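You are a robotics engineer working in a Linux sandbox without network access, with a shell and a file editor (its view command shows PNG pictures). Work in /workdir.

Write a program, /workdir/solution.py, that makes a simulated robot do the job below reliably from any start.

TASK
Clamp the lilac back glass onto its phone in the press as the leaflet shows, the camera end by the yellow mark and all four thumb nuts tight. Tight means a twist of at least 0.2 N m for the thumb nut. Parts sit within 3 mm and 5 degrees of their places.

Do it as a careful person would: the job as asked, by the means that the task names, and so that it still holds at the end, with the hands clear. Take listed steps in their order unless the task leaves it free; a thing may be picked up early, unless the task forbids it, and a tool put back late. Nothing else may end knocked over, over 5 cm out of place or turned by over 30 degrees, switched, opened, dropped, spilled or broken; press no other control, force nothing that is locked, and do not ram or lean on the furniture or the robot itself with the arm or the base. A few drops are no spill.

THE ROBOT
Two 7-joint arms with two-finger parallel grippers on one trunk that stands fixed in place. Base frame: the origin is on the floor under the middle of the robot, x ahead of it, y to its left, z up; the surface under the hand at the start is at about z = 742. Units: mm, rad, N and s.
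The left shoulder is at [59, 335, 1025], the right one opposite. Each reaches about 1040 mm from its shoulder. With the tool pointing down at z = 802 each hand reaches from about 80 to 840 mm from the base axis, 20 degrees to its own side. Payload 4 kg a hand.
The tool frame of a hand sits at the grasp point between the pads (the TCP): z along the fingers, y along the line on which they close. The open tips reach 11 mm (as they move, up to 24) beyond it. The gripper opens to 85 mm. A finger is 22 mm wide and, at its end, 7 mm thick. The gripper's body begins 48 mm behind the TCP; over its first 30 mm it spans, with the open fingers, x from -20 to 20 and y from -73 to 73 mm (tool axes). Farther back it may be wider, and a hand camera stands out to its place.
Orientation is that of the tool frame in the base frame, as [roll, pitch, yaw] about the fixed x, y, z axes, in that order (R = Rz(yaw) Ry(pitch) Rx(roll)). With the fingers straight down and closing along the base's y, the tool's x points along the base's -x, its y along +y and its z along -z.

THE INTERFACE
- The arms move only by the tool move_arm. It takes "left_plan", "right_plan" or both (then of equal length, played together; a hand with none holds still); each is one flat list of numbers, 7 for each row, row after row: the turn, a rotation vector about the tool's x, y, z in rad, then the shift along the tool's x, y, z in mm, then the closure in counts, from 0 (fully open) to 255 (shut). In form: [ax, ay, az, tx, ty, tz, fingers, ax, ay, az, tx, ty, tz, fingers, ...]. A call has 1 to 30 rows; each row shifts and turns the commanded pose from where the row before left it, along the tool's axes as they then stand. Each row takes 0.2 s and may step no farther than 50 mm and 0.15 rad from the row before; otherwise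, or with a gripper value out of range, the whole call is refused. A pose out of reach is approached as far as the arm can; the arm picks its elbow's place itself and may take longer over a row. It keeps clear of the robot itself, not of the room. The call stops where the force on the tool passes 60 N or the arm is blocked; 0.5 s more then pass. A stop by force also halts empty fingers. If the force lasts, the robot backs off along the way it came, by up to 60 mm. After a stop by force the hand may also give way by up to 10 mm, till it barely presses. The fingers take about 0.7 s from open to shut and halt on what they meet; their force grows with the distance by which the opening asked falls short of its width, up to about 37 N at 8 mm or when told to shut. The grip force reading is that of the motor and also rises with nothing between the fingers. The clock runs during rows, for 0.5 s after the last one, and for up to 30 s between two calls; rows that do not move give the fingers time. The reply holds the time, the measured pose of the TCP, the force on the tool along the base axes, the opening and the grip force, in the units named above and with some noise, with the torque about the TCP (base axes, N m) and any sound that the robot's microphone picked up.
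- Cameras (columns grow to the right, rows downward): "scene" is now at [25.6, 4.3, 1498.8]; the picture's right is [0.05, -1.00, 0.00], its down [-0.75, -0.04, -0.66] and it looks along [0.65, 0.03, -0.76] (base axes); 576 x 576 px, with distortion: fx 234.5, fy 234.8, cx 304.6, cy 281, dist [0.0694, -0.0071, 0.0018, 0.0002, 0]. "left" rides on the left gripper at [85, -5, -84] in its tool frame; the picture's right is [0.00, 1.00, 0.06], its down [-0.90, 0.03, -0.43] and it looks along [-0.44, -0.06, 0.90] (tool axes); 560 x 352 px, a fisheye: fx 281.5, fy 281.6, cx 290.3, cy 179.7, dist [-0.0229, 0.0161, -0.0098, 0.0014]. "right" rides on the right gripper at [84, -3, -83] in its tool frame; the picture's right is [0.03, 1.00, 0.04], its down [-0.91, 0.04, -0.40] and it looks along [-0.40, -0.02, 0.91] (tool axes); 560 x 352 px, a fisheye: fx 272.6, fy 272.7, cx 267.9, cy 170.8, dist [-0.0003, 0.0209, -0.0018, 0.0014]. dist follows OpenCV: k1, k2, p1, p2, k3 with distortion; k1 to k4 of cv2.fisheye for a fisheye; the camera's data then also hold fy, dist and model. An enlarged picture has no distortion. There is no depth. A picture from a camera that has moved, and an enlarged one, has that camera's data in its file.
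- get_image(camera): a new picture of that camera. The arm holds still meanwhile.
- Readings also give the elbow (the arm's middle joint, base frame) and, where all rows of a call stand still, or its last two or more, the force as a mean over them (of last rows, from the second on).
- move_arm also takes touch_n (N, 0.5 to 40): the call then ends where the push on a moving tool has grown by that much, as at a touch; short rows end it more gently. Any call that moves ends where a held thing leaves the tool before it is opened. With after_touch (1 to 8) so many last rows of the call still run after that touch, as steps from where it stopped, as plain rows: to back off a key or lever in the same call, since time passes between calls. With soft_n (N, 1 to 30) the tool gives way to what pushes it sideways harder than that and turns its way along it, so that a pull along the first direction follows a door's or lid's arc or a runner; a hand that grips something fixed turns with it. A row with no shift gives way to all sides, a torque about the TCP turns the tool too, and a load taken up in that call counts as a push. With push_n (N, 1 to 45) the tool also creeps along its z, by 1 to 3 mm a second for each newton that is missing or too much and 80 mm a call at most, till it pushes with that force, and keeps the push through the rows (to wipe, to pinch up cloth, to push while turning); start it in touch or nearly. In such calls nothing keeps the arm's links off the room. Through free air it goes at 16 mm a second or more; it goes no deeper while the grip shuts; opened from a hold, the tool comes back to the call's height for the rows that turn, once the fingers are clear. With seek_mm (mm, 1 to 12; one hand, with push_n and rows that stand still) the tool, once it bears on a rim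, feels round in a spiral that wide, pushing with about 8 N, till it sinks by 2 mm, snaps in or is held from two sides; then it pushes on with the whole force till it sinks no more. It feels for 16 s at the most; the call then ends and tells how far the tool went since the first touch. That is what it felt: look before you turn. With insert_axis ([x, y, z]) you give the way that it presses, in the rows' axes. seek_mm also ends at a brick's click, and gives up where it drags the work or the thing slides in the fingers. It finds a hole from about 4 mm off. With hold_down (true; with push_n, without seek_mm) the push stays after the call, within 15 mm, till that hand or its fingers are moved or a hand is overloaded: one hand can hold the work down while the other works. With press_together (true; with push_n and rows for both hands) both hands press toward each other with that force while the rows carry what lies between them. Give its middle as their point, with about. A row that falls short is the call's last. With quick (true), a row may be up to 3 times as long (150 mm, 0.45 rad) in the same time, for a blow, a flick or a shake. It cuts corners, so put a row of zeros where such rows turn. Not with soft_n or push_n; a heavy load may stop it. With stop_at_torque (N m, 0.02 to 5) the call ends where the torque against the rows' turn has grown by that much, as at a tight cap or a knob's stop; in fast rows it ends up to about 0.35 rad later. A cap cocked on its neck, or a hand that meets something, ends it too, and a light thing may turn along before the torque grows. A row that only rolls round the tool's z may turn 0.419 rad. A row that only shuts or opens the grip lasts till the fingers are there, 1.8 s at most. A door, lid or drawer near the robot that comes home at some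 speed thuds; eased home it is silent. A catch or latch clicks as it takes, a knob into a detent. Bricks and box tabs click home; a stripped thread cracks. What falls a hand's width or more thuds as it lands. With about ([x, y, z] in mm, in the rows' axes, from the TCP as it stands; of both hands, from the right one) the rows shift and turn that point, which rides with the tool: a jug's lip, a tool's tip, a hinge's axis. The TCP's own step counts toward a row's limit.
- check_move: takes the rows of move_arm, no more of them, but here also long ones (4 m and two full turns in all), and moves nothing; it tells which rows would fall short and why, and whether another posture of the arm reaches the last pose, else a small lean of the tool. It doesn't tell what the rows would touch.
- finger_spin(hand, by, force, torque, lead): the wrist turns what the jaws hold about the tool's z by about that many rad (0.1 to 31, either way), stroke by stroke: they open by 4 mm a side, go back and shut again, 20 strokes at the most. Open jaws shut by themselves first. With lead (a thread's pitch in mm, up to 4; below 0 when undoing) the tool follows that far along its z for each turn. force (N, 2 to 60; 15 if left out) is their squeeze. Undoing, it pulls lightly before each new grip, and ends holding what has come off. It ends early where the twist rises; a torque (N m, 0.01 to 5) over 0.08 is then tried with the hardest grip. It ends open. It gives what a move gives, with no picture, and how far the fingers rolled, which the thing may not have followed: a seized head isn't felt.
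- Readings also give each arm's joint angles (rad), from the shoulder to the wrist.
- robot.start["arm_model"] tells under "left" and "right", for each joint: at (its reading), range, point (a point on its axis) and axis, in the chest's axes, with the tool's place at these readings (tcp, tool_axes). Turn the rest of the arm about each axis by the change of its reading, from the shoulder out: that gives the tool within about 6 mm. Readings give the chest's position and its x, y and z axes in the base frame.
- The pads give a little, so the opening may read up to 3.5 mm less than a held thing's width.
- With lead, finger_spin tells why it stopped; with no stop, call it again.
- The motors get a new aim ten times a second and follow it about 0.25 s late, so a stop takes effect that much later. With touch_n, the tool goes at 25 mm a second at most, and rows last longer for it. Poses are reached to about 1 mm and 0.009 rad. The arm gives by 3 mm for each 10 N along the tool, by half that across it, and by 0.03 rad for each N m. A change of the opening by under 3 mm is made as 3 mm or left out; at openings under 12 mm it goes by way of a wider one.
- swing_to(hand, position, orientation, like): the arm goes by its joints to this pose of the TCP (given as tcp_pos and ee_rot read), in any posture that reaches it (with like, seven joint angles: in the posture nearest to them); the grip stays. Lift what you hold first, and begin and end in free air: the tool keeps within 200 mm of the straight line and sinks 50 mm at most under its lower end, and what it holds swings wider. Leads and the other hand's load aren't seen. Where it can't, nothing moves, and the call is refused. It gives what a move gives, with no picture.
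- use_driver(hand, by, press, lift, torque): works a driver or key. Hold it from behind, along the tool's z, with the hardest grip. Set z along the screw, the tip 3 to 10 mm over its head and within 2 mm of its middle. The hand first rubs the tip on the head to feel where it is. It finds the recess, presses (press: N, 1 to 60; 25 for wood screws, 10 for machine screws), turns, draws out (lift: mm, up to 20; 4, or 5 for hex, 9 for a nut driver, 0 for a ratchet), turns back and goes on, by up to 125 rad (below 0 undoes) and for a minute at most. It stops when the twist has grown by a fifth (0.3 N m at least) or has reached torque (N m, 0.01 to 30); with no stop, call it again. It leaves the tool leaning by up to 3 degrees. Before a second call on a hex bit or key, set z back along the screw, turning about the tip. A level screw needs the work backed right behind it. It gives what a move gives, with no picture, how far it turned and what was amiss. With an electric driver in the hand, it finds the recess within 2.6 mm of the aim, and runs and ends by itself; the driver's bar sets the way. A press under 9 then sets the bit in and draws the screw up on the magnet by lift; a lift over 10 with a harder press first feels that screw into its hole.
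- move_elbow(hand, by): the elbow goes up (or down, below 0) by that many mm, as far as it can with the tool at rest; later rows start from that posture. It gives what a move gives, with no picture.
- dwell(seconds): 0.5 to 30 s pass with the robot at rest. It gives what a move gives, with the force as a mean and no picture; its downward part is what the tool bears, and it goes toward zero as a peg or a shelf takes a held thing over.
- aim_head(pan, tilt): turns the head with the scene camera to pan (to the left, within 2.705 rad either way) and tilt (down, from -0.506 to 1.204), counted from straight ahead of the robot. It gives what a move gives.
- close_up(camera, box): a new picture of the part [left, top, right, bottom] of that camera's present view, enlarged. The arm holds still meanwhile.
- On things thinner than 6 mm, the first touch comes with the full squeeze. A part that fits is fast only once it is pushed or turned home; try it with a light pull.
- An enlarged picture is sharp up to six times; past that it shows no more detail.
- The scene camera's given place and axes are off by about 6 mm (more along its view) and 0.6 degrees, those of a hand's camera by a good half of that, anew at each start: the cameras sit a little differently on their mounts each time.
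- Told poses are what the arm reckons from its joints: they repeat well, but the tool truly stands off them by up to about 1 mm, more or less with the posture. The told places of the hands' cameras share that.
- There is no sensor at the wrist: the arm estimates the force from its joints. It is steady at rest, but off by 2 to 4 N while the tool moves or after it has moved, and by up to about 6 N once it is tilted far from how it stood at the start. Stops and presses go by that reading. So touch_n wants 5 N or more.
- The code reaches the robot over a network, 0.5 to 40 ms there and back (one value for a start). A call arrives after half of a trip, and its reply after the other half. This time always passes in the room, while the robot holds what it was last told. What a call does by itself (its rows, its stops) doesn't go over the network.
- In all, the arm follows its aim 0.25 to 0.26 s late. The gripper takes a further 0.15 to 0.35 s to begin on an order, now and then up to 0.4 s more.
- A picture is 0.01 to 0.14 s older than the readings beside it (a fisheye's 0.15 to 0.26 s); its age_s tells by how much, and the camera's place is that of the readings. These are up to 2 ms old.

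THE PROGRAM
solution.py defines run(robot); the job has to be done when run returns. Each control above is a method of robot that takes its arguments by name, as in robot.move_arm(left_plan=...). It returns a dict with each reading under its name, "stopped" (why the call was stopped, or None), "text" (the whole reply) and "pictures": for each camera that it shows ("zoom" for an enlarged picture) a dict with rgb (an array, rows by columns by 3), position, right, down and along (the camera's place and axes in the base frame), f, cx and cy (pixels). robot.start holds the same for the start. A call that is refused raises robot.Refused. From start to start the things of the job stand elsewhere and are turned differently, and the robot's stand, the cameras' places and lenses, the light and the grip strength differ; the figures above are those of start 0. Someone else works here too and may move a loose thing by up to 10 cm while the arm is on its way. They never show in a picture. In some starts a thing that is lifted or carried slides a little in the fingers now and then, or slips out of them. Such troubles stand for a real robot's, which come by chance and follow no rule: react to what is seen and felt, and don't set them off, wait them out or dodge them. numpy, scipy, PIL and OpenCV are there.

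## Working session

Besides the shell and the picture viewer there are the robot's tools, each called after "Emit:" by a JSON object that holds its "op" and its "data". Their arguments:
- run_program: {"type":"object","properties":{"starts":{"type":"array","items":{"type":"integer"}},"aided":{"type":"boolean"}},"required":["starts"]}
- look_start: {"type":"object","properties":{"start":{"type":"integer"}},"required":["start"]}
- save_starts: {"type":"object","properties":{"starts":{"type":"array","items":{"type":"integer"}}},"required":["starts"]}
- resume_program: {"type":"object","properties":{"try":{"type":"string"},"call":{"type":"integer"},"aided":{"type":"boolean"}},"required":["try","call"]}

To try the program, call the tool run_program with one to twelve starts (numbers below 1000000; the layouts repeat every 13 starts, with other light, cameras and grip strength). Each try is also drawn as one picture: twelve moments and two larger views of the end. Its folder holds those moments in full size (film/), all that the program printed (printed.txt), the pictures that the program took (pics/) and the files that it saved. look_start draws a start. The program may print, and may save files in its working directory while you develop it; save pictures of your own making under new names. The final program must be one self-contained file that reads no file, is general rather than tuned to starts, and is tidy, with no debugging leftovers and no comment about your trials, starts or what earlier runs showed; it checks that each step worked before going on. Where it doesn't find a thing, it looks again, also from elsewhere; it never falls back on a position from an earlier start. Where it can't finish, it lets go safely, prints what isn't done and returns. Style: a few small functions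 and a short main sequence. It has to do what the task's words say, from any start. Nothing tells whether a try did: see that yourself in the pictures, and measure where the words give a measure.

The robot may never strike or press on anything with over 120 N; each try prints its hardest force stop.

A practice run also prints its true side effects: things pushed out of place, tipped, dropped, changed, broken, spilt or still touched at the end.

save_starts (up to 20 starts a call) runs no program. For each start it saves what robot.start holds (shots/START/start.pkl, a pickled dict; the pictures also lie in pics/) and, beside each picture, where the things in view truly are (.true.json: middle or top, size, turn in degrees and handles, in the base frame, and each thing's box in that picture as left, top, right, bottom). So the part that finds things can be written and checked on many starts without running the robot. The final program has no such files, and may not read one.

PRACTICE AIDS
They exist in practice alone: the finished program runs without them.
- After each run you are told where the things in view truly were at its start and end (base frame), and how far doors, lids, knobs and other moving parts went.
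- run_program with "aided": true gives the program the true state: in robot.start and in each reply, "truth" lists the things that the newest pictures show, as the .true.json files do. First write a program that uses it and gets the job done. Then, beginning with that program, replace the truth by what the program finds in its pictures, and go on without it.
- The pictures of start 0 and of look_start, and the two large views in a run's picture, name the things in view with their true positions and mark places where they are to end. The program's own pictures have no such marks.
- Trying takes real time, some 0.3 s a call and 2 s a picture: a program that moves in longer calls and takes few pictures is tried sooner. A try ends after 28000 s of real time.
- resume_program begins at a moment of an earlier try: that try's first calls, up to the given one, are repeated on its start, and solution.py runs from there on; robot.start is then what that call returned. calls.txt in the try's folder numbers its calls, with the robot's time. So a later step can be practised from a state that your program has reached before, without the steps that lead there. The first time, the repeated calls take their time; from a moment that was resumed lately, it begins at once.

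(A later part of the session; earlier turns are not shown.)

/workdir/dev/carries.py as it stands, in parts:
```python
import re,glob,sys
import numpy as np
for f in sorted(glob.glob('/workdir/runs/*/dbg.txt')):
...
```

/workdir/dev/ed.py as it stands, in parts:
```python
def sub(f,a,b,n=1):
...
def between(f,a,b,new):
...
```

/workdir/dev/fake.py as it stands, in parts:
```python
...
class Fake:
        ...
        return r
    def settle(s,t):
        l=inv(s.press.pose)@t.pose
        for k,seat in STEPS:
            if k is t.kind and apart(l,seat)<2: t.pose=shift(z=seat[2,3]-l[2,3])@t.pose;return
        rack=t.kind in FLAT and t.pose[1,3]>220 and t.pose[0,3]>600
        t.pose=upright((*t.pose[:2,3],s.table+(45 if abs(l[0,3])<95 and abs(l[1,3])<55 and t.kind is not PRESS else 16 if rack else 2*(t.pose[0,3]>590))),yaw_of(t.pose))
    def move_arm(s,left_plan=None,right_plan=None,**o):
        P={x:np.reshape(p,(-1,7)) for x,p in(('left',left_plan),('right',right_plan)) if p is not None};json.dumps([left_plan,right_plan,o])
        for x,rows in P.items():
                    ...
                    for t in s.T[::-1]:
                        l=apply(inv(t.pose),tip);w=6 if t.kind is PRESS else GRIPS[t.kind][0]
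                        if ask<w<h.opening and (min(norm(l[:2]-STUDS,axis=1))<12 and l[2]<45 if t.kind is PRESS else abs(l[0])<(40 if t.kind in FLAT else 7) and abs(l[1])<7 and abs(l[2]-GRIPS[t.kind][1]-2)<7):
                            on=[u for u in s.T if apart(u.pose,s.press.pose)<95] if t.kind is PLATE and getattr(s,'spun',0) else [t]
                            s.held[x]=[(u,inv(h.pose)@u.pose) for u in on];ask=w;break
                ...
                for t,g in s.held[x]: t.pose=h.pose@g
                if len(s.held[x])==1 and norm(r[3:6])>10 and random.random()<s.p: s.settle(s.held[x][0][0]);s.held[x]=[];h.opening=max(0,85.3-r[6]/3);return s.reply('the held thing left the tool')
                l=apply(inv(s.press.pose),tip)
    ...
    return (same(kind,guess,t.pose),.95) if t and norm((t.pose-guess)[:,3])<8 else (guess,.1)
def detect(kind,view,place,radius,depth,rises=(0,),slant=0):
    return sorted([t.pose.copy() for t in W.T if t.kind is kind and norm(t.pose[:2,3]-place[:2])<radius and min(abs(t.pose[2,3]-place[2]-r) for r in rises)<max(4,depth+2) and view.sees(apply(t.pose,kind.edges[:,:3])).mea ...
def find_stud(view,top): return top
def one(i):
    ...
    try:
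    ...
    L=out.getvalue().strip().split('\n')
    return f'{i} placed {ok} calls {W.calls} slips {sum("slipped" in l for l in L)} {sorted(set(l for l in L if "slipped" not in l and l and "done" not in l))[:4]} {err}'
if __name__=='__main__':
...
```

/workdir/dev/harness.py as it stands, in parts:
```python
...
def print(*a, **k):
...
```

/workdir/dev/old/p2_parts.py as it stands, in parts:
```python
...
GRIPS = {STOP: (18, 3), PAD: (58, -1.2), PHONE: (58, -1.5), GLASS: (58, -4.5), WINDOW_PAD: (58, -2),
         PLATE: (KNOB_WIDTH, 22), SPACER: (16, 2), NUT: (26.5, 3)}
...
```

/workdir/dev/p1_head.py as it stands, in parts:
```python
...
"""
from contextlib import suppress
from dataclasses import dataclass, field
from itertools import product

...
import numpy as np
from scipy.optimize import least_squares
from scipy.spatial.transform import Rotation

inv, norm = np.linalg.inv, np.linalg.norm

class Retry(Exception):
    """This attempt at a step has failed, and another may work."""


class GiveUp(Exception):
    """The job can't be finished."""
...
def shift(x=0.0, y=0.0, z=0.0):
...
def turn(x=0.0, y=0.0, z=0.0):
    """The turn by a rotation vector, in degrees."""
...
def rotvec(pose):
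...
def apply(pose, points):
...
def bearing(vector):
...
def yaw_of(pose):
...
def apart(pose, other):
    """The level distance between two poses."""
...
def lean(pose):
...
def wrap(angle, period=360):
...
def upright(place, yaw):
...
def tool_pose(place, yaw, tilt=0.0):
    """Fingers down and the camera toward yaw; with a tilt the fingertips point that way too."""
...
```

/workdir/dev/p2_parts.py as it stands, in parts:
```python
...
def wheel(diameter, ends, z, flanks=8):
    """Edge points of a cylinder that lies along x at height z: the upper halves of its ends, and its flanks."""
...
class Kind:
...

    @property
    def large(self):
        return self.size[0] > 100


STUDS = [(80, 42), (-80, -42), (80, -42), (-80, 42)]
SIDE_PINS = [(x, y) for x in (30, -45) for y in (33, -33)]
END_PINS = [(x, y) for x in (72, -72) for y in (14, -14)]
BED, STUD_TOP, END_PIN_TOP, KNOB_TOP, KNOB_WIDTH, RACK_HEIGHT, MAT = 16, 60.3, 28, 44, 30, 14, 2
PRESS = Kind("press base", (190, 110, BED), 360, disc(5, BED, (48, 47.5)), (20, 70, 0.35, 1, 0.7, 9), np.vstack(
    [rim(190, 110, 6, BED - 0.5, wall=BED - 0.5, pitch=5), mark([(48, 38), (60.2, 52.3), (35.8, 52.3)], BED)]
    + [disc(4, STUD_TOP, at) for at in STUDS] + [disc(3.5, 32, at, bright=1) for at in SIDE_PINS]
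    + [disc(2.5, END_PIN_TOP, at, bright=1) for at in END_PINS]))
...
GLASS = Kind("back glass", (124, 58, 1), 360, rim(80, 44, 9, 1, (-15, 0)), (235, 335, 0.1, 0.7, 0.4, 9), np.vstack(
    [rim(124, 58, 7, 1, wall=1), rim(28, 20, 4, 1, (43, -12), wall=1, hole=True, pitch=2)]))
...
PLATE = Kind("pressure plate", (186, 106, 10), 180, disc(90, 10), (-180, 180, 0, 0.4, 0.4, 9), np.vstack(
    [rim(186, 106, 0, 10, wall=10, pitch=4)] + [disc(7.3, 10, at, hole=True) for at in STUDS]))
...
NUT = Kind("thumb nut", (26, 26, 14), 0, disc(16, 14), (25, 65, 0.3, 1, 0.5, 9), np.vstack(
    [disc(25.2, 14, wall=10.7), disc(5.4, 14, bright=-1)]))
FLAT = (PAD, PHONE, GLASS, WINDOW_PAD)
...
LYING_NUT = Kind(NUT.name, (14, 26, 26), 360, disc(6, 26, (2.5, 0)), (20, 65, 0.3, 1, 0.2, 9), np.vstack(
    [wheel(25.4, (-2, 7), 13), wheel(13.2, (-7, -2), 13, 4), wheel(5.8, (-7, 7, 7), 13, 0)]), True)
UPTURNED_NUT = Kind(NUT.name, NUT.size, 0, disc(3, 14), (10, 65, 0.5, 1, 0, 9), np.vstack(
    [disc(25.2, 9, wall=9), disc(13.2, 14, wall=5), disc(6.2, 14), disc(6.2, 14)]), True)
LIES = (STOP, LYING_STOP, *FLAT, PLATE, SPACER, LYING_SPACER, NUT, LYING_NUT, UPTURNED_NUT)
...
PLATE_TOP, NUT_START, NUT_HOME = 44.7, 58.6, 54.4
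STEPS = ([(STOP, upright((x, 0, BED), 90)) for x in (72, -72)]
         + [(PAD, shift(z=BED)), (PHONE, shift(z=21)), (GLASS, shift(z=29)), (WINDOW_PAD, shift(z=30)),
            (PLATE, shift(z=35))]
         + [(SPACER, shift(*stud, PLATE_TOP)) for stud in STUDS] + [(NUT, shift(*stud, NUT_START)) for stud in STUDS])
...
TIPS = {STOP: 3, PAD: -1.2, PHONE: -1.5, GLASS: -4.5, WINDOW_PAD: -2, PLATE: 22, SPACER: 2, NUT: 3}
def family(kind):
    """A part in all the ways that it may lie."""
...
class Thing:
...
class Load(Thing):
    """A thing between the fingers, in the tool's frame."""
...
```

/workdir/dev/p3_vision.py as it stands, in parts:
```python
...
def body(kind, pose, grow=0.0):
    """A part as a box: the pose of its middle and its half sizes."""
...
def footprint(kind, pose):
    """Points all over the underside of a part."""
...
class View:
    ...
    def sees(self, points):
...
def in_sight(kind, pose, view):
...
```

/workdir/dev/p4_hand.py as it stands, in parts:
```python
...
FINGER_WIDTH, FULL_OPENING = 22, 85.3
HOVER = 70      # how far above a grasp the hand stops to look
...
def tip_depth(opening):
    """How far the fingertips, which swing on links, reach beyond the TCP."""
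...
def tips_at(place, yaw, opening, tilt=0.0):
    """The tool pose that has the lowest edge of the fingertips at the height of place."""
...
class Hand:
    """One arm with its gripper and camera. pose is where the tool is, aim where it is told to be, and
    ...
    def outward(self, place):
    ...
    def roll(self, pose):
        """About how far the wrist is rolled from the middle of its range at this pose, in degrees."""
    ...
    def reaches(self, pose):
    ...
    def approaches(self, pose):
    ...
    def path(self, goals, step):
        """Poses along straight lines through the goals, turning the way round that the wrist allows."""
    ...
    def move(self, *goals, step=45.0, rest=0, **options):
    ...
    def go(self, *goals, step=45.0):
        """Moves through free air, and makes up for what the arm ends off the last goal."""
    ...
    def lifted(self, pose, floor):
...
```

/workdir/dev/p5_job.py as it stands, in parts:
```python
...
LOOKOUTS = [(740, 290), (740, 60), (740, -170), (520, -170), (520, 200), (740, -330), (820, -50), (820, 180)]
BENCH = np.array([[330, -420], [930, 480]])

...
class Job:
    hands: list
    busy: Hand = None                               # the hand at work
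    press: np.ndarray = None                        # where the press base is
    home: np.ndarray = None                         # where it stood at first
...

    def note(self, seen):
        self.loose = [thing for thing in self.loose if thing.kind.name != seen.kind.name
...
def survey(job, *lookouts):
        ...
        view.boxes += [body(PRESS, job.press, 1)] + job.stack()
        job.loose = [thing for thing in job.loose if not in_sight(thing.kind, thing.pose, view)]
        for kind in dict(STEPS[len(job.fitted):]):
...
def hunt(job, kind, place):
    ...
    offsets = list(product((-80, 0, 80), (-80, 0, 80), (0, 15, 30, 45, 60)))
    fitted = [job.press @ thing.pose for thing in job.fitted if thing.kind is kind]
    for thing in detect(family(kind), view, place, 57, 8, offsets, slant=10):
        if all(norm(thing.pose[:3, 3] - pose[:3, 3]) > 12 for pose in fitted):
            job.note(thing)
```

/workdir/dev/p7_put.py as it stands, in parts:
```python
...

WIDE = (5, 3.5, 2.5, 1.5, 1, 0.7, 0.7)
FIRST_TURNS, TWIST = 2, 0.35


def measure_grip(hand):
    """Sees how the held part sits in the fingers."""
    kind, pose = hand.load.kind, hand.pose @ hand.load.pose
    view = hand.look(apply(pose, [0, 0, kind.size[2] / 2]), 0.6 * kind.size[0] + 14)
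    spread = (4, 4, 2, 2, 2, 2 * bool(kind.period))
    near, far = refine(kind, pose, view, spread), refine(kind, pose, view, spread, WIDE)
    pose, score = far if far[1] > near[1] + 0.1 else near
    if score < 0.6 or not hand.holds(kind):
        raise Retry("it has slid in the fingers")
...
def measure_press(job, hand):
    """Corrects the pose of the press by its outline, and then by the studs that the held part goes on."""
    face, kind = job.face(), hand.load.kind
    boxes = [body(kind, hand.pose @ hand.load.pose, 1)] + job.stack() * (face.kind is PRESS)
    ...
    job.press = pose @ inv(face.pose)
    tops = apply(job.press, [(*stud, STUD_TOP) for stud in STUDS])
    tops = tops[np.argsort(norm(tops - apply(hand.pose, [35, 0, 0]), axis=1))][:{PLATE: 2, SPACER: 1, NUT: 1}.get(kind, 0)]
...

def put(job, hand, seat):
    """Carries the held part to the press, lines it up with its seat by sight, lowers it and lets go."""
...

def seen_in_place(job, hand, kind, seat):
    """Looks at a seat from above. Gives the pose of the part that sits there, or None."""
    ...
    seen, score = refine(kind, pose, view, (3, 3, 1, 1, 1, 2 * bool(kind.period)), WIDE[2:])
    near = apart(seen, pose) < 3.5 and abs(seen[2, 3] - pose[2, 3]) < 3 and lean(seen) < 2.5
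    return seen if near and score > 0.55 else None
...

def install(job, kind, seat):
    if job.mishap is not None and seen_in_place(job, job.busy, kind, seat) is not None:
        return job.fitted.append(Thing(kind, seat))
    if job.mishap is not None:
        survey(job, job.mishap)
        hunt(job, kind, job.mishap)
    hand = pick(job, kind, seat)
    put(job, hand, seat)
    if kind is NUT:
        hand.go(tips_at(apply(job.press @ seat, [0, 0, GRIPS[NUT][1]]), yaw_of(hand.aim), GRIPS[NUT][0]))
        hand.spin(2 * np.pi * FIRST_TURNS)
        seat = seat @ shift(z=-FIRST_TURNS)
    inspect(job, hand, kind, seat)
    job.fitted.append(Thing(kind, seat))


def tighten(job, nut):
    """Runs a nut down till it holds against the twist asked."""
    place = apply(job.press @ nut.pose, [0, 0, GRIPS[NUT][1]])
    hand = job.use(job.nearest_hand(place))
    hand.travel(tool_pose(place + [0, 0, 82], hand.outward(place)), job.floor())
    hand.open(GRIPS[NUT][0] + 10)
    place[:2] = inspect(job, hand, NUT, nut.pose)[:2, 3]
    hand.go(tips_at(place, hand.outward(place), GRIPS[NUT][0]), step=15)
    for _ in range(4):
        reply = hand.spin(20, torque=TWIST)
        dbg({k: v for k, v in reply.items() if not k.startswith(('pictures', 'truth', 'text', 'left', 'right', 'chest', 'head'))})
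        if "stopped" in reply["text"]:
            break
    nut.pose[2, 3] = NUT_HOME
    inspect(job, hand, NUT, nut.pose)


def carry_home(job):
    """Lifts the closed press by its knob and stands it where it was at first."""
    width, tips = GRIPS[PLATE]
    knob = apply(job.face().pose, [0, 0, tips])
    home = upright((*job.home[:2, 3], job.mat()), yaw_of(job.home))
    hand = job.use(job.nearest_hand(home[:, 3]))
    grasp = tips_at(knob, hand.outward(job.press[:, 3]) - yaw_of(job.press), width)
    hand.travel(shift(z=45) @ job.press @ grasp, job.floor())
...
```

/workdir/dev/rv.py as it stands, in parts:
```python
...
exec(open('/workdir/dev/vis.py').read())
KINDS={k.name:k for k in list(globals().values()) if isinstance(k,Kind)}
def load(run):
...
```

```bash
cd /workdir/dev && cat > p6_pick.py <<'E'
# ---------------------------------------------------------------- finding a way

def nearness(job, points, without=None):
    """For each thing that stands about and each point: their level distance, and how far the point
    lies beneath the thing's top."""
    things = [thing for thing in job.loose if thing is not without] + [Thing(PRESS, job.press)]
    things += [Thing(thing.kind, job.press @ thing.pose) for thing in job.fitted]
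    boxes = [body(thing.kind, thing.pose) for thing in things] + [body(GLASS, shift(z=-7) @ pose) for pose in job.rack]
    boxes += [(thing.pose, (KNOB_WIDTH / 2, KNOB_WIDTH / 2, KNOB_TOP)) for thing in things if thing.kind is PLATE]
    boxes += [(job.press @ shift(*at), (3, 3, STUD_TOP if at in STUDS else 32)) for at in STUDS + SIDE_PINS + END_PINS]
    table = shift(job.edge + 900, 0, job.press[2, 3] - 2.5), (900, 900, 0)
    poses, halves = map(np.array, zip(*boxes, table))
    local = (points - poses[:, None, :3, 3]) @ poses[:, :3, :3]
    return norm(np.maximum(np.abs(local) - halves[:, None], 0)[..., :2], axis=2), halves[:, 2:] - local[..., 2]


def room(job, points, without=None):
    """The least level distance of these points from anything that stands higher than they do."""
    gaps, depths = nearness(job, points, without)
    return gaps[depths >= 0].min(initial=99)


def route(job, hand, goal, radius, free):
    """Poses on the way to goal on which a disc of this radius passes over the least that stands higher
    than free. Each is at the height of what has to be cleared there."""
    ends = np.array([hand.aim[:2, 3], goal[:2, 3]])
    low, high = ends.min(axis=0) - 180, ends.max(axis=0) + 180
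    cells = np.vstack([ends, np.mgrid[low[0]:high[0]:15, low[1]:high[1]:15].reshape(2, -1).T])
    gaps, depths = nearness(job, np.c_[cells, np.full(len(cells), free)])
    rise, tree = np.max(depths * (gaps < radius), axis=0, initial=0), KDTree(cells)
    costs = tree.sparse_distance_matrix(tree, 34).multiply(1 + rise / 8 + 10 * (cells[:, 0] < TABLE_FRONT + 50))
    following, way = dijkstra(costs.tocsr(), indices=1, return_predecessors=True)[1], [0]
    while way[-1] != 1:
        way.append(following[way[-1]])
    turning = [hand.aim] + hand.path([goal], 8)
    turning = [turning[round(index)] for index in np.linspace(0, len(turning) - 1, len(way))]
    places = np.c_[cells[way], free + maximum_filter1d(rise[way], 3)]
    return [shift(*place - pose[:3, 3]) @ pose for place, pose in zip(places, turning)]


def carry(job, hand, goal):
    """Carries the load low over the bench, and round tall things rather than over them."""
    way = route(job, hand, goal, np.hypot(*hand.load.kind.size[:2]) / 2 + 32, job.mat() + 17)
    hand.go(hand.lifted(hand.aim, way[0][2, 3] + 10), *[hand.lifted(pose, pose[2, 3] + 10) for pose in way[1:]], goal, step=36)


def fingers(pose, opening):
    """Points round the two fingers, a little above their tips."""
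    return apply(pose, [(x, side * (opening / 2 + out), tip_depth(opening) - 1)
                        for x in (-11, 0, 11) for side in (1, -1) for out in (-2, 7)])


def bulk(pose, opening):
    """Points on the links of the fingers, on the palm and on the camera."""
    return apply(pose, [(x, side * y, z) for side in (1, -1) for x, y, z in (
        (-17, opening / 2 + 25, -18), (17, opening / 2 + 25, -18), (-20, 65, -48), (20, 65, -48), (85, 18, -66))])


# ---------------------------------------------------------------- picking up

LEAN_LIMIT = 25                                 # how far the tool may lean while it puts a part in
PINCHES = (0, -12, 12, -28, -40, 36)            # where along its length a flat part may be taken
BETWEEN_PINS = (-30.5, 15.5)                    # where the fingers then pass between the side pins


def tried(job, pose):
    return sum(apart(pose, other) < 8 and abs(wrap(yaw_of(pose) - yaw_of(other), 180)) < 25 for other in job.failed)


def easiest(hand, load, pose):
    """Of the poses in which the held part looks the same as in this one, the easiest on the wrist."""
    period = load.kind.period or 1
    return pose @ turn(z=-period * round(hand.roll(pose @ inv(load.pose)) / period))


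def serves(job, hand, load, seat):
    """Whether a part that is held like this can go into its seat."""
    end = easiest(hand, load, job.press @ seat) @ inv(load.pose)
    awkward = load.kind.toppled or load.crosswise or not BETWEEN_PINS[0] < inv(load.pose)[0, 3] < BETWEEN_PINS[1]
    return not awkward and lean(end) < LEAN_LIMIT and hand.reaches(shift(z=HOVER) @ end)


def grasps(job, thing, pose, seat):
    """The ways to take a thing that lies at this pose, each as its cost, the hand and the tool pose."""
    kind = thing.kind
    yaws = (90, 270) if kind is PLATE else range(0, 360, 180 if kind in FLAT else 90 if kind.period else 15)
    tilts = [0] if kind in FLAT else range(-20 * kind.toppled, 50, 4)
    for hand, yaw, along in product(job.hands, yaws, PINCHES if kind in FLAT else (0,)):
        load = Load(kind, turn(z=yaw))
        tilted = ((tilt, pose @ tips_at((along, 0, TIPS.get(kind, 2)), yaw, load.width, tilt)) for tilt in tilts)
        tilt, grasp = next(((tilt, grasp) for tilt, grasp in tilted
                            if hand.approaches(grasp) and room(job, bulk(grasp, load.wide), thing) > 2), (0, None))
        if grasp is None:
            continue
        load.pose, gap = inv(grasp) @ pose, room(job, fingers(grasp, load.wide), thing)
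        rolls = hand.roll(grasp), hand.roll(easiest(hand, load, job.press @ seat) @ inv(load.pose))
        cost = np.abs(rolls).max() + 0.2 * np.ptp(rolls) + 15 * max(0, 14 - gap) + 12 * (tilt - tilts[0]) + 3 * abs(along)
        cost += 300 * (not serves(job, hand, load, seat)) + 400 * (kind.toppled and not load.rolls)
        if kind not in FLAT or (gap > 1 and not tried(job, grasp)):
            yield cost + 400 * (gap < 1) + 300 * tried(job, grasp), hand, grasp


def confirm(job, hand, thing, pose):
    """Looks at a loose thing again from just above a tool pose. Gives that pose corrected."""
    job.use(hand).travel(pose @ shift(z=-HOVER), job.floor())
    hand.open(FULL_OPENING)
    kinds, level, found = family(thing.kind), job.level(thing.pose), []
    view = hand.look(thing.pose[:, 3], max(thing.kind.size) / 2 + 30)
    if abs(level - thing.pose[2, 3]) < 6 and lean(thing.pose) < (3 if thing.kind.large else 10):
        found = detect(kinds, view, np.r_[thing.pose[:2, 3], level], 25, 0.1)
    found = found or detect(kinds, view, thing.pose[:3, 3], 25, 6, slant=10)
    job.loose.remove(thing)
    if not found or job.is_fitted(found[0]):
        survey(job, thing.pose[:2, 3])
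        raise Replan
    spin = yaw_of(thing.pose) - yaw_of(found[0].pose)
    before, thing.pose = thing.pose, found[0].pose @ turn(z=spin - wrap(spin, 180) * bool(thing.kind.period))
    if found[0].kind is not thing.kind or norm(rotvec(inv(before) @ thing.pose)) > 15:
        job.note(found[0])
        raise Replan
    return thing.pose @ inv(before) @ pose


def grip(job, hand, thing, grasp):
    """Brings the fingers down beside the thing, takes it and lifts it."""
    load = Load(thing.kind, inv(grasp) @ thing.pose)
    hand.open(load.wide)
    job.failed.append(grasp)
    hand.go(grasp @ shift(z=-(30 if load.kind is PLATE or load.kind.toppled else 20)))
    if hand.move(grasp, step=5, touch_n=9) and hand.pose[2, 3] > grasp[2, 3] + 3:
        raise Retry("the fingers met something beside it")
    held = inv(hand.pose) @ thing.pose
    hand.open(load.width - 9)
    if not hand.holds(load):
        raise Retry("it isn't between the fingers")
    job.failed.pop()
    hand.load = Load(load.kind, shift(y=-held[1, 3]) @ held)
    if load.kind in FLAT and job.on_rack(thing.pose) and lean(thing.pose) < 1:
        job.rack.append(thing.pose)
    hand.move(shift(z=4) @ hand.aim, shift(z=4) @ hand.aim @ shift(z=-22), step=13)


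def pusher(job, thing, heading):
    """The hand, tool pose and opening for sliding a flat part toward heading: the fingertips go on top
    of the glass, and behind the edge of the others."""
    hand, on_top = job.nearest_hand(thing.pose[:, 3]), thing.kind is GLASS
    side = 90 if on_top else 90 * round((heading + 180 - yaw_of(thing.pose)) / 90)
    edge, depth = thing.kind.size[:2] if side % 180 else thing.kind.size[1::-1]
    back, behind = apply(thing.pose @ turn(z=side), [(0 if on_top else depth / 2 + out, 0, 0.8) for out in (0, 17)])
    opening = 0.35 * edge
    yaw = hand.outward(behind) + wrap(yaw_of(thing.pose) + side - hand.outward(behind), 180)
    tilted = (tips_at((*behind[:2], back[2]), yaw, opening, tilt) for tilt in range(0, 55, 3))
    return hand, next(filter(hand.approaches, tilted), None), opening


def lanes(job, thing, seat):
    """The ways to slide a flat part till it can be taken, each as its cost and the shift."""
    rails = [bearing((pose - thing.pose)[:, 3]) for pose in job.rack[:1] if job.on_rack(thing.pose)]
    flat = thing.pose if lean(thing.pose) < 3 else upright((*thing.pose[:2, 3], job.mat()), yaw_of(thing.pose))
    for heading in rails or range(0, 360, 15):
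        hand, start, opening = pusher(job, thing, heading)
        if start is None:
            continue
        cost = 3 * abs(wrap(heading - yaw_of(thing.pose), 90)) + 300 * tried(job, start)
        cost += 100 * max(0, 3 - room(job, fingers(start, opening), thing))
        grips = [np.inf] * 2
        for distance in range(10, 260, 10):
            way = apply(turn(z=heading), (distance, 0, 0))
            pose = shift(*way) @ flat
            cost += 5 + 8 * max(0, 6 - room(job, footprint(thing.kind, pose), thing))
            grips.append(min((option[0] for option in grasps(job, thing, pose, seat)), default=np.inf))
            if pose[0, 3] > TABLE_FRONT + 40:
                yield cost + min(max(grips[-3:]), 1e4 - distance * 10), way


def slide(job, thing, seat):
    """Slides a flat part over what it lies on, and looks where it has got to."""
    _, way = min(lanes(job, thing, seat), key=lambda lane: lane[0], default=(0, None))
    if way is None:
        raise Retry("it lies out of reach")
    hand, start, opening = pusher(job, thing, bearing(way))
    start = confirm(job, hand, thing, start)
    job.failed.append(start)
    hand.open(opening)
    hand.go(start @ shift(z=-15))
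    if thing.kind is GLASS:
        hand.move(start, step=3)
        hand.move(start, start, shift(*way) @ start, step=5, push_n=6)
    elif not hand.move(start, step=3, touch_n=8) or hand.pose[2, 3] < start[2, 3] + 2:
        hand.move(shift(*way) @ hand.aim, step=5, touch_n=15)
        hand.move(shift(*-4 * way / norm(way)) @ hand.aim)
    hand.move(hand.aim @ shift(z=-HOVER))
    survey(job, thing.pose[:2, 3] + way[:2])


def feel_edge(job, hand, y):
    """How far ahead the table's front edge is."""
    probe = tips_at((TABLE_FRONT - 70, y, hand.table - 8), 0, FULL_OPENING)
    job.use(hand).travel(shift(z=25) @ probe, job.floor())
    hand.open(FULL_OPENING)
    if hand.move(probe, step=5, touch_n=8) or not hand.move(shift(140) @ probe, step=4, touch_n=7):
        raise Retry("the table's edge can't be felt")
    edge = hand.pose[0, 3] + FINGER_WIDTH / 2
    hand.move(shift(-15) @ hand.aim)
    return edge


def drag_to_edge(job, glass):
    """Drags the glass toward the table's front edge, camera end last. Once it is lined up there, it
    goes part way over, so that the fingers can get beneath it."""
    hand = job.nearest_hand(glass.pose[:, 3])
    goal, along, opening = shift(TABLE_FRONT + 95, job.press[1, 3] + 200 * hand.sign), 0, FULL_OPENING
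    if glass.pose[0, 3] < goal[0, 3] + 30 and abs(glass.pose[1, 3] - goal[1, 3]) < 30 and abs(yaw_of(glass.pose)) < 5:
        job.edge = feel_edge(job, hand, glass.pose[1, 3])
        goal, along, opening = shift(job.edge + 12, glass.pose[1, 3]), 16, 18
    press = min((tips_at((along, 0, 1), yaw, opening) for yaw in (90, -90)),
                key=lambda pose: max(abs(hand.roll(at @ pose)) for at in (glass.pose, goal)))
    start = confirm(job, hand, glass, glass.pose @ press)
    start = tool_pose(start[:, 3], yaw_of(start))
    hand.open(opening)
    hand.go(shift(z=15 + lean(glass.pose)) @ start)
    hand.move(shift(z=-5) @ start, step=3, touch_n=6)
    way = route(job, hand, goal @ press, 66, job.mat())
    hand.move(hand.aim, *[shift(z=hand.aim[2, 3] - pose[2, 3]) @ pose for pose in way], step=8, push_n=9)
    hand.move(shift(z=30) @ hand.aim, step=10)
    survey(job, goal[:2, 3])


def rests(job, hand):
    """The tool poses in which the load could be put down. A toppled part gets a quarter roll on the
    open table, and the glass goes back on the rack."""
    load, places = hand.load, list(product(range(440, 700, 20), range(-280, 281, 20), [job.mat()]))
    if load.kind.toppled:
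        places = list(product((410, 445, 480), [job.press[1, 3] / 2 + 265 * hand.sign], [job.mat()]))
    if load.rolls:
        return [tips_at(place, -90 * hand.sign, load.width, 65) for place in places]
    spots = job.rack * (load.kind is GLASS) or [upright(place, yaw_of(job.press)) for place in places]
    return [easiest(hand, load, spot @ turn(z=flip)) @ inv(load.pose) for spot in spots for flip in (0, 180)]


def set_down(job, hand):
    """Puts what the hand holds on a free place within easy reach."""
    load = hand.load
    rest = min(rests(job, hand), key=lambda pose: 1e4 * (not hand.approaches(pose)) + apart(pose, job.press)
               + abs(hand.roll(pose)) / 4 - 20 * min(30, room(job, footprint(load.kind, pose @ load.pose))))
    carry(job, hand, tool_pose(rest[:3, 3] + [0, 0, 50], yaw_of(rest)) if load.rolls else shift(z=15) @ rest)
    hand.go(shift(z=30 if load.rolls else 15) @ rest)
    hand.move(shift(z=-3) @ rest, step=3, touch_n=8)
    hand.open(load.wide)
    hand.load = None
    hand.move(shift(z=50) @ hand.aim if load.rolls else hand.aim @ shift(z=-HOVER), step=20)
    pose = rest @ load.pose
    standing = upright((*body(load.kind, pose)[0][:2, 3], job.mat()), yaw_of(rest) + 90)
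    job.loose.append(Thing(family(load.kind)[0], standing) if load.rolls else Thing(load.kind, pose))


def find(job, kind):
    """The loose parts of this kind, or those of them that lie on the press. If none is known, the
    whole bench is searched for one."""
    places = sorted(product(range(420, 900, 200), range(-300, 500, 200)), key=lambda at: norm(at - job.busy.pose[:2, 3]))
    looks = [partial(survey, job, at) for at in LOOKOUTS] + [partial(hunt, job, kind, at) for at in places]
    while True:
        things = [thing for thing in job.loose if thing.kind in family(kind)]
        if things:
            return [thing for thing in things if job.on_press(thing.pose)] or things
        if not looks:
            raise GiveUp(f"no {kind.name} is to be seen")
        looks.pop(0)()


def pick(job, kind, seat):
    """Picks up a part of this kind so that it can go into its seat, if need be after moving it."""
    for _ in range(10):
        things = find(job, kind)
        options = [(*option, thing) for thing in things for option in grasps(job, thing, thing.pose, seat)]
        with suppress(Replan):
            if options:
                _, hand, grasp, thing = min(options, key=lambda option: option[0])
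                grip(job, hand, thing, confirm(job, hand, thing, grasp))
                if serves(job, hand, hand.load, seat):
                    return hand
                set_down(job, hand)
            elif kind is GLASS and not job.on_rack(things[0].pose):
                drag_to_edge(job, things[0])
            else:
                slide(job, things[0], seat)
    raise Retry("it can't be taken as it lies")


E
cat > p8_main.py <<'E'
# ---------------------------------------------------------------- the sequence

def free_hand(job):
    """Brings the busy hand up and leaves it empty."""
    hand = job.busy
    if hand.load and hand.blocked():
        set_down(job, hand)
    hand.load = None
    hand.open(hand.opening + 10 * hand.blocked())
    hand.move(hand.lifted(hand.aim, job.floor()), step=15)


def attempt(job, name, step, *details):
    """Does a step. After a mishap it frees the hand, finds the press anew and tries again."""
    job.mishap, job.failed = None, []
    for _ in range(8):
        try:
            if job.mishap is not None:
                free_hand(job)
                set_up(job)
            return step(job, *details)
        except (Retry, job.robot.Refused) as mishap:
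            print(f"{name}: {mishap}")
            job.mishap = job.busy.pose[:2, 3]
    raise GiveUp(f"{name} failed again and again")


def steps():
    yield "setting up the press", set_up
    yield "finding the parts", survey, *LOOKOUTS[:3]
    for kind, seat in STEPS:
        yield f"fitting the {kind.name}", install, kind, seat
        if kind is NUT:
            yield "running the nut down", start_nut
    yield "tightening the nuts", tighten
    yield "putting the press back", put_press_back


def run(robot):
    hands = [Hand(robot, "left"), Hand(robot, "right")]
    job, todo = Job(robot, hands, busy=hands[0]), list(steps())
    try:
        while todo:
            attempt(job, *todo[0])
            del todo[0]
        print("Done: the back glass is clamped on its phone, and all four nuts are tight.")
    except GiveUp as reason:
        print(f"Stopped, as {reason}. Not done: {', '.join(step[0] for step in todo)}.")
    for leave in (partial(free_hand, job), hands[0].park, hands[1].park):
        with suppress(Retry, robot.Refused):
            leave()
E
python3 - <<'E'
from ed import *
sub('p2_parts.py',"wheel(13.2, (-7, -2), 13, 4), wheel(5.8, (-7, 7, 7), 13, 0)]), True)","wheel(13.2, (-7,), 13, 0), wheel(5.8, (-7, 7), 13, 0)]), True)")
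sub('p2_parts.py','''    @property
    def width(self):''','''    @property
    def rolls(self):
        """Whether tilting the hand forward would turn it toward standing."""
        return self.kind.toppled and not self.crosswise and (self.kind.period < 360 or self.pose[0, 0] > 0)

    @property
    def width(self):''')
f='p1_head.py'
sub(f,"from contextlib","import re\nfrom contextlib")
sub(f,"from itertools","from functools import partial\nfrom itertools")
sub(f,"from scipy.optimize import least_squares\n","from scipy.ndimage import maximum_filter1d\nfrom scipy.optimize import least_squares\nfrom scipy.sparse.csgraph import dijkstra\nfrom scipy.spatial import KDTree\n")
sub(f,"class Retry(",'''class Replan(Exception):
    """A thing doesn't lie as it was thought to."""


class Retry(''')
f='p5_job.py'
sub(f,'''    hands: list
    busy: Hand = None                               # the hand at work
''','''    robot: object
    hands: list
    busy: Hand                                      # the hand at work
    edge: float = 0.0                               # where the table's front edge has been felt
''')
sub(f,"[[330, -420]","[[290, -420]")
sub(f,"    def note(",'''    def is_fitted(self, seen):
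        return any(thing.kind.name == seen.kind.name and norm((self.press @ thing.pose - seen.pose)[:, 3]) < 12
                   for thing in self.fitted)

    def note(''')
between(f,"    fitted = [job.press @ thing.pose for thing in job.fitted if thing.kind is kind]",None,'''    for thing in detect(family(kind), view, place, 57, 8, offsets, slant=10):
        if not job.is_fitted(thing):
            job.note(thing)


''')
sub(f,"for thing in job.loose if not in_sight(thing.kind, thing.pose, view)]","for thing in job.loose if thing.kind.toppled or not in_sight(thing.kind, thing.pose, view)]")
f='p7_put.py'
sub(f,'''WIDE = (5, 3.5, 2.5, 1.5, 1, 0.7, 0.7)
FIRST_TURNS, TWIST = 2, 0.35


''','')
sub(f,"not hand.holds(kind)","not hand.holds(hand.load)")
between(f,"    face, kind = job.face(), hand.load.kind","    tops = apply(job.press",'''    kind = hand.load.kind
    boxes = [body(kind, hand.pose @ hand.load.pose, 1)] + job.stack(job.face().pose[2, 3])
    if not track_press(job, hand.look(apply(hand.pose, [35, 0, 70]), 110, boxes)):
        raise Retry("the press isn't where it was")
''')
between(f,"def put(","def seen_in_place",'''def lower_in(job, hand, seat):
    """Carries the held part to the press, lines it up with its seat by sight and lowers it. Tells whether it went in."""
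    load = hand.load
    seat = inv(job.press) @ easiest(hand, load, job.press @ seat)
    way, above = way_in(load, seat), shift(z=STUD_TOP + 9 - seat[2, 3])

    def tool(offset):
        return job.press @ seat @ offset @ inv(load.pose)

    carry(job, hand, shift(*apply(turn(z=yaw_of(tool(above))), (-22, 0, 0))) @ tool(above))
    measure_grip(hand)
    measure_press(job, hand)
    hand.go(tool(above), tool(way[0]), step=20)
    measure_grip(hand)
    hand.go(tool(way[0]))
    bottom = tool(way[-1])[2, 3]
    hand.move(*map(tool, way[1:]), step=1.5, rest=1, touch_n=13)
    if load.kind is NUT or (load.kind not in FLAT and hand.pose[2, 3] > bottom + 3.5):
        hand.move(hand.aim, rest=2, push_n=8, seek_mm=3, insert_axis=(-hand.aim[2, :3]).tolist())
    short = sink(hand, bottom)
    measure_grip(hand)
    return short < 3.5 - min(0, TIPS[load.kind] + 2)


''')
sub(f,"near = apart(seen, pose) < 3.5 and abs(seen[2, 3] - pose[2, 3]) < 3 and lean(seen) < 2.5","near = apart(seen, pose) < (2.5 if kind in FLAT else 3.5) and abs(seen[2, 3] - pose[2, 3]) < 3 and lean(seen) < 2.5")
sub(f,"0.6 * kind.size[0] + 14)\n    seen, score","0.6 * kind.size[0] + 14, job.stack(seat[2, 3]))\n    seen, score")
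between(f,"def install(",None,'''def install(job, kind, seat):
    """Fits a part. After a mishap it first looks whether the part has dropped into its seat, or where else."""
    if job.mishap is None or seen_in_place(job, job.busy, kind, seat) is None:
        if job.mishap is not None:
            survey(job, job.mishap)
            hunt(job, kind, job.mishap)
        hand = pick(job, kind, seat)
        if not any(lower_in(job, hand, seat) for _ in range(2)):
            raise Retry("it doesn't go down into its seat")
        hand.open(hand.load.width + 8)
        hand.load = None
        inspect(job, hand, kind, seat)
    job.fitted.append(Thing(kind, seat))


# ---------------------------------------------------------------- the nuts

LOOSE_TURNS, TWIST, LEAST_TWIST = 4, 0.6, 0.22


def turn_nut(job, nut, turns):
    """Turns a nut down by so many turns, or till it is tight. Tells whether it is."""
    hand = job.nearest_hand((job.press @ nut.pose)[:, 3])
    place = np.r_[inspect(job, hand, NUT, nut.pose)[:2, 3], hand.table + nut.pose[2, 3] + TIPS[NUT]]
    hand.open(NUT.size[0] + 11)
    hand.travel(tips_at(place, hand.outward(place), NUT.size[0]), job.floor(), step=20)
    while turns > 0.1:
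        reply = hand.spin(2 * np.pi * turns, torque=TWIST)
        rolled, why = reply["fingers rolled"] / (2 * np.pi), reply["stopped"]
        turns, nut.pose = turns - max(rolled, 0.3), shift(z=max(-rolled, NUT_HOME - nut.pose[2, 3])) @ nut.pose
        if why:
            return "the torque asked" in why or any(float(twist) >= LEAST_TWIST for twist in re.findall(r"([\\d.]+) N m", why))
    return False


def start_nut(job):
    turn_nut(job, job.fitted[-1], LOOSE_TURNS)


def tighten(job):
    """Tightens the nuts crosswise and bit by bit, so that the plate stays level, till all of them hold twice running."""
    held = 0
    for turns in [0.4] * 6 + [1.5] * 5:
        held = held + 1 if all([turn_nut(job, nut, turns) for nut in job.fitted[-4:]]) else 0
        if held == 2:
            return
    raise GiveUp("the nuts don't come tight")


''')
f='fake.py'
sub(f,"w=6 if t.kind is PRESS else GRIPS[t.kind][0]","w=6 if t.kind is PRESS else Load(t.kind,inv(h.pose)@t.pose).width")
sub(f,"GRIPS[t.kind][1]","TIPS.get(t.kind,2)")
sub(f,"if t.kind is PLATE and getattr(s,'spun',0) else [t]","if t.kind is NUT and t.pose[2,3]>s.table+50 and t.pose[2,3]<s.table+57.5 else [t]")
sub(f,"(40 if t.kind","(50 if t.kind")
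between(f,"def detect(","def find_stud",'''def detect(kinds,view,place,radius,depth,offsets=((0,0,0),),slant=0):
    return sorted([Thing(t.kind,t.pose.copy()) for t in W.T if t.kind in kinds and any(norm(t.pose[:2,3]-p[:2])<radius and abs(t.pose[2,3]-p[2])<max(4,depth+2) for p in place[:3]+np.array(offsets)) and view.sees(apply(t.pose,t.kind.edges[:,:3])).mean()>.4],key=lambda t:apart(t.pose,shift(*place[:3])))
''')
sub(f,"        l=inv(s.press.pose)@t.pose\n        for k,seat",'''        l=inv(s.press.pose)@t.pose
        if t.kind.toppled and lean(t.pose)>50:
            c=body(t.kind,t.pose)[0];y=bearing(t.pose[:3,1]);k=t.kind
            t.kind=LYING_NUT if k is UPTURNED_NUT else UPTURNED_NUT if k is LYING_NUT and t.pose[2,0]<0 else family(k)[0]
            t.pose=upright(c[:,3],bearing(-t.pose[:3,2]) if k is UPTURNED_NUT else y)
        if fell: t.kind=random.choice(family(t.kind))
        for k,seat''')
sub(f,"def settle(s,t):","def settle(s,t,fell=0):")
sub(f,"random.random()<s.p: s.settle(s.held[x][0][0])","random.random()<s.p: s.settle(s.held[x][0][0],1)")
sub(f,'"done" not in l','"Done" not in l')
sub(f,"Pool(8)","Pool(2)")
sub('rv.py',"if isinstance(k,Kind)}","if isinstance(k,Kind) and not k.toppled};KINDS.update({k.name+str(k.period):k for k in LIES if k.toppled})")
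E
grep -n "GRIPS" p[0-9]_*.py; time python3 fake.py 0.0 13
```

```text
0 placed 6 calls 149 slips 0 [] 
    ~~~~~~~^^^^^^^^^^^^^^^
  File "/tmp/sol.py", line 1306, in attempt
    return step(job, *details)
  File "/tmp/sol.py", line 1244, in install
    if not any(lower_in(job, hand, seat) for _ in range(2)):
           ~~~^^^^^^^^^^^^^^^^^^^^^^^^^^^^^^^^^^^^^^^^^^^^^
  File "/tmp/sol.py", line 1244, in <genexpr>
    if not any(lower_in(job, hand, seat) for _ in range(2)):
               ~~~~~~~~^^^^^^^^^^^^^^^^^
  File "/tmp/sol.py", line 1206, in lower_in
    measure_press(job, hand)
    ~~~~~~~~~~~~~^^^^^^^^^^^
  File "/tmp/sol.py", line 1169, in measure_press
    if len(tops) and view.sees(tops).all():
                     ^^^^
NameError: name 'view' is not defined. Did you mean: 'View'?

1 placed 6 calls 150 slips 0 [] 
    ~~~~~~~^^^^^^^^^^^^^^^
  File "/tmp/sol.py", line 1306, in attempt
    return step(job, *details)
  File "/tmp/sol.py", line 1244, in install
    if not any(lower_in(job, hand, seat) for _ in range(2)):
           ~~~^^^^^^^^^^^^^^^^^^^^^^^^^^^^^^^^^^^^^^^^^^^^^
  File "/tmp/sol.py", line 1244, in <genexpr>
    if not any(lower_in(job, hand, seat) for _ in range(2)):
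               ~~~~~~~~^^^^^^^^^^^^^^^^^
  File "/tmp/sol.py", line 1206, in lower_in
    measure_press(job, hand)
    ~~~~~~~~~~~~~^^^^^^^^^^^
  File "/tmp/sol.py", line 1169, in measure_press
    if len(tops) and view.sees(tops).all():
                     ^^^^
NameError: name 'view' is not defined. Did you mean: 'View'?

2 placed 6 calls 165 slips 0 [] 
    ~~~~~~~^^^^^^^^^^^^^^^
  File "/tmp/sol.py", line 1306, in attempt
    return step(job, *details)
  File "/tmp/sol.py", line 1244, in install
    if not any(lower_in(job, hand, seat) for _ in range(2)):
           ~~~^^^^^^^^^^^^^^^^^^^^^^^^^^^^^^^^^^^^^^^^^^^^^
  File "/tmp/sol.py", line 1244, in <genexpr>
    if not any(lower_in(job, hand, seat) for _ in range(2)):
               ~~~~~~~~^^^^^^^^^^^^^^^^^
  File "/tmp/sol.py", line 1206, in lower_in
    measure_press(job, hand)
    ~~~~~~~~~~~~~^^^^^^^^^^^
  File "/tmp/sol.py", line 1169, in measure_press
    if len(tops) and view.sees(tops).all():
                     ^^^^
NameError: name 'view' is not defined. Did you mean: 'View'?

3 placed 6 calls 150 slips 0 [] 
    ~~~~~~~^^^^^^^^^^^^^^^
  File "/tmp/sol.py", line 1306, in attempt
    return step(job, *details)
  File "/tmp/sol.py", line 1244, in install
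    if not any(lower_in(job, hand, seat) for _ in range(2)):
           ~~~^^^^^^^^^^^^^^^^^^^^^^^^^^^^^^^^^^^^^^^^^^^^^
  File "/tmp/sol.py", line 1244, in <genexpr>
    if not any(lower_in(job, hand, seat) for _ in range(2)):
               ~~~~~~~~^^^^^^^^^^^^^^^^^
  File "/tmp/sol.py", line 1206, in lower_in
    measure_press(job, hand)
    ~~~~~~~~~~~~~^^^^^^^^^^^
  File "/tmp/sol.py", line 1169, in measure_press
    if len(tops) and view.sees(tops).all():
                     ^^^^
NameError: name 'view' is not defined. Did you mean: 'View'?

4 placed 6 calls 170 slips 0 [] 
    ~~~~~~~^^^^^^^^^^^^^^^
  File "/tmp/sol.py", line 1306, in attempt
    return step(job, *details)
  File "/tmp/sol.py", line 1244, in install
    if not any(lower_in(job, hand, seat) for _ in range(2)):
           ~~~^^^^^^^^^^^^^^^^^^^^^^^^^^^^^^^^^^^^^^^^^^^^^
  File "/tmp/sol.py", line 1244, in <genexpr>
    if not any(lower_in(job, hand, seat) for _ in range(2)):
               ~~~~~~~~^^^^^^^^^^^^^^^^^
  File "/tmp/sol.py", line 1206, in lower_in
    measure_press(job, hand)
    ~~~~~~~~~~~~~^^^^^^^^^^^
  File "/tmp/sol.py", line 1169, in measure_press
    if len(tops) and view.sees(tops).all():
                     ^^^^
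NameError: name 'view' is not defined. Did you mean: 'View'?

5 placed 6 calls 166 slips 0 [] 
    ~~~~~~~^^^^^^^^^^^^^^^
  File "/tmp/sol.py", line 1306, in attempt
    return step(job, *details)
  File "/tmp/sol.py", line 1244, in install
    if not any(lower_in(job, hand, seat) for _ in range(2)):
           ~~~^^^^^^^^^^^^^^^^^^^^^^^^^^^^^^^^^^^^^^^^^^^^^
  File "/tmp/sol.py", line 1244, in <genexpr>
    if not any(lower_in(job, hand, seat) for _ in range(2)):
               ~~~~~~~~^^^^^^^^^^^^^^^^^
  File "/tmp/sol.py", line 1206, in lower_in
    measure_press(job, hand)
    ~~~~~~~~~~~~~^^^^^^^^^^^
  File "/tmp/sol.py", line 1169, in measure_press
    if len(tops) and view.sees(tops).all():
                     ^^^^
NameError: name 'view' is not defined. Did you mean: 'View'?

6 placed 6 calls 150 slips 0 [] 
    ~~~~~~~^^^^^^^^^^^^^^^
  File "/tmp/sol.py", line 1306, in attempt
    return step(job, *details)
  File "/tmp/sol.py", line 1244, in install
    if not any(lower_in(job, hand, seat) for _ in range(2)):
           ~~~^^^^^^^^^^^^^^^^^^^^^^^^^^^^^^^^^^^^^^^^^^^^^
  File "/tmp/sol.py", line 1244, in <genexpr>
    if not any(lower_in(job, hand, seat) for _ in range(2)):
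               ~~~~~~~~^^^^^^^^^^^^^^^^^
  File "/tmp/sol.py", line 1206, in lower_in
    measure_press(job, hand)
    ~~~~~~~~~~~~~^^^^^^^^^^^
  File "/tmp/sol.py", line 1169, in measure_press
    if len(tops) and view.sees(tops).all():
                     ^^^^
NameError: name 'view' is not defined. Did you mean: 'View'?

7 placed 6 calls 158 slips 0 [] 
    ~~~~~~~^^^^^^^^^^^^^^^
  File "/tmp/sol.py", line 1306, in attempt
    return step(job, *details)
  File "/tmp/sol.py", line 1244, in install
    if not any(lower_in(job, hand, seat) for _ in range(2)):
           ~~~^^^^^^^^^^^^^^^^^^^^^^^^^^^^^^^^^^^^^^^^^^^^^
  File "/tmp/sol.py", line 1244, in <genexpr>
    if not any(lower_in(job, hand, seat) for _ in range(2)):
               ~~~~~~~~^^^^^^^^^^^^^^^^^
  File "/tmp/sol.py", line 1206, in lower_in
    measure_press(job, hand)
    ~~~~~~~~~~~~~^^^^^^^^^^^
  File "/tmp/sol.py", line 1169, in measure_press
    if len(tops) and view.sees(tops).all():
                     ^^^^
NameError: name 'view' is not defined. Did you mean: 'View'?

8 placed 6 calls 156 slips 0 [] 
    ~~~~~~~^^^^^^^^^^^^^^^
  File "/tmp/sol.py", line 1306, in attempt
    return step(job, *details)
  File "/tmp/sol.py", line 1244, in install
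    if not any(lower_in(job, hand, seat) for _ in range(2)):
           ~~~^^^^^^^^^^^^^^^^^^^^^^^^^^^^^^^^^^^^^^^^^^^^^
  File "/tmp/sol.py", line 1244, in <genexpr>
    if not any(lower_in(job, hand, seat) for _ in range(2)):
               ~~~~~~~~^^^^^^^^^^^^^^^^^
  File "/tmp/sol.py", line 1206, in lower_in
    measure_press(job, hand)
    ~~~~~~~~~~~~~^^^^^^^^^^^
  File "/tmp/sol.py", line 1169, in measure_press
    if len(tops) and view.sees(tops).all():
                     ^^^^
NameError: name 'view' is not defined. Did you mean: 'View'?

9 placed 6 calls 151 slips 0 [] 
    ~~~~~~~^^^^^^^^^^^^^^^
  File "/tmp/sol.py", line 1306, in attempt
    return step(job, *details)
  File "/tmp/sol.py", line 1244, in install
    if not any(lower_in(job, hand, seat) for _ in range(2)):
           ~~~^^^^^^^^^^^^^^^^^^^^^^^^^^^^^^^^^^^^^^^^^^^^^
  File "/tmp/sol.py", line 1244, in <genexpr>
    if not any(lower_in(job, hand, seat) for _ in range(2)):
               ~~~~~~~~^^^^^^^^^^^^^^^^^
  File "/tmp/sol.py", line 1206, in lower_in
    measure_press(job, hand)
    ~~~~~~~~~~~~~^^^^^^^^^^^
  File "/tmp/sol.py", line 1169, in measure_press
    if len(tops) and view.sees(tops).all():
                     ^^^^
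NameError: name 'view' is not defined. Did you mean: 'View'?

10 placed 6 calls 163 slips 0 [] 
    ~~~~~~~^^^^^^^^^^^^^^^
  File "/tmp/sol.py", line 1306, in attempt
    return step(job, *details)
  File "/tmp/sol.py", line 1244, in install
    if not any(lower_in(job, hand, seat) for _ in range(2)):
           ~~~^^^^^^^^^^^^^^^^^^^^^^^^^^^^^^^^^^^^^^^^^^^^^
  File "/tmp/sol.py", line 1244, in <genexpr>
    if not any(lower_in(job, hand, seat) for _ in range(2)):
               ~~~~~~~~^^^^^^^^^^^^^^^^^
  File "/tmp/sol.py", line 1206, in lower_in
    measure_press(job, hand)
    ~~~~~~~~~~~~~^^^^^^^^^^^
  File "/tmp/sol.py", line 1169, in measure_press
    if len(tops) and view.sees(tops).all():
                     ^^^^
NameError: name 'view' is not defined. Did you mean: 'View'?

11 placed 6 calls 149 slips 0 [] 
    ~~~~~~~^^^^^^^^^^^^^^^
  File "/tmp/sol.py", line 1306, in attempt
    return step(job, *details)
  File "/tmp/sol.py", line 1244, in install
    if not any(lower_in(job, hand, seat) for _ in range(2)):
           ~~~^^^^^^^^^^^^^^^^^^^^^^^^^^^^^^^^^^^^^^^^^^^^^
  File "/tmp/sol.py", line 1244, in <genexpr>
    if not any(lower_in(job, hand, seat) for _ in range(2)):
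               ~~~~~~~~^^^^^^^^^^^^^^^^^
  File "/tmp/sol.py", line 1206, in lower_in
    measure_press(job, hand)
    ~~~~~~~~~~~~~^^^^^^^^^^^
  File "/tmp/sol.py", line 1169, in measure_press
    if len(tops) and view.sees(tops).all():
                     ^^^^
NameError: name 'view' is not defined. Did you mean: 'View'?

12 placed 6 calls 160 slips 0 [] 
    ~~~~~~~^^^^^^^^^^^^^^^
  File "/tmp/sol.py", line 1306, in attempt
    return step(job, *details)
  File "/tmp/sol.py", line 1244, in install
    if not any(lower_in(job, hand, seat) for _ in range(2)):
           ~~~^^^^^^^^^^^^^^^^^^^^^^^^^^^^^^^^^^^^^^^^^^^^^
  File "/tmp/sol.py", line 1244, in <genexpr>
    if not any(lower_in(job, hand, seat) for _ in range(2)):
               ~~~~~~~~^^^^^^^^^^^^^^^^^
  File "/tmp/sol.py", line 1206, in lower_in
    measure_press(job, hand)
    ~~~~~~~~~~~~~^^^^^^^^^^^
  File "/tmp/sol.py", line 1169, in measure_press
    if len(tops) and view.sees(tops).all():
                     ^^^^
NameError: name 'view' is not defined. Did you mean: 'View'?

real	0m14.:00s
user	0m26.822s
sys	0m0.240s
```

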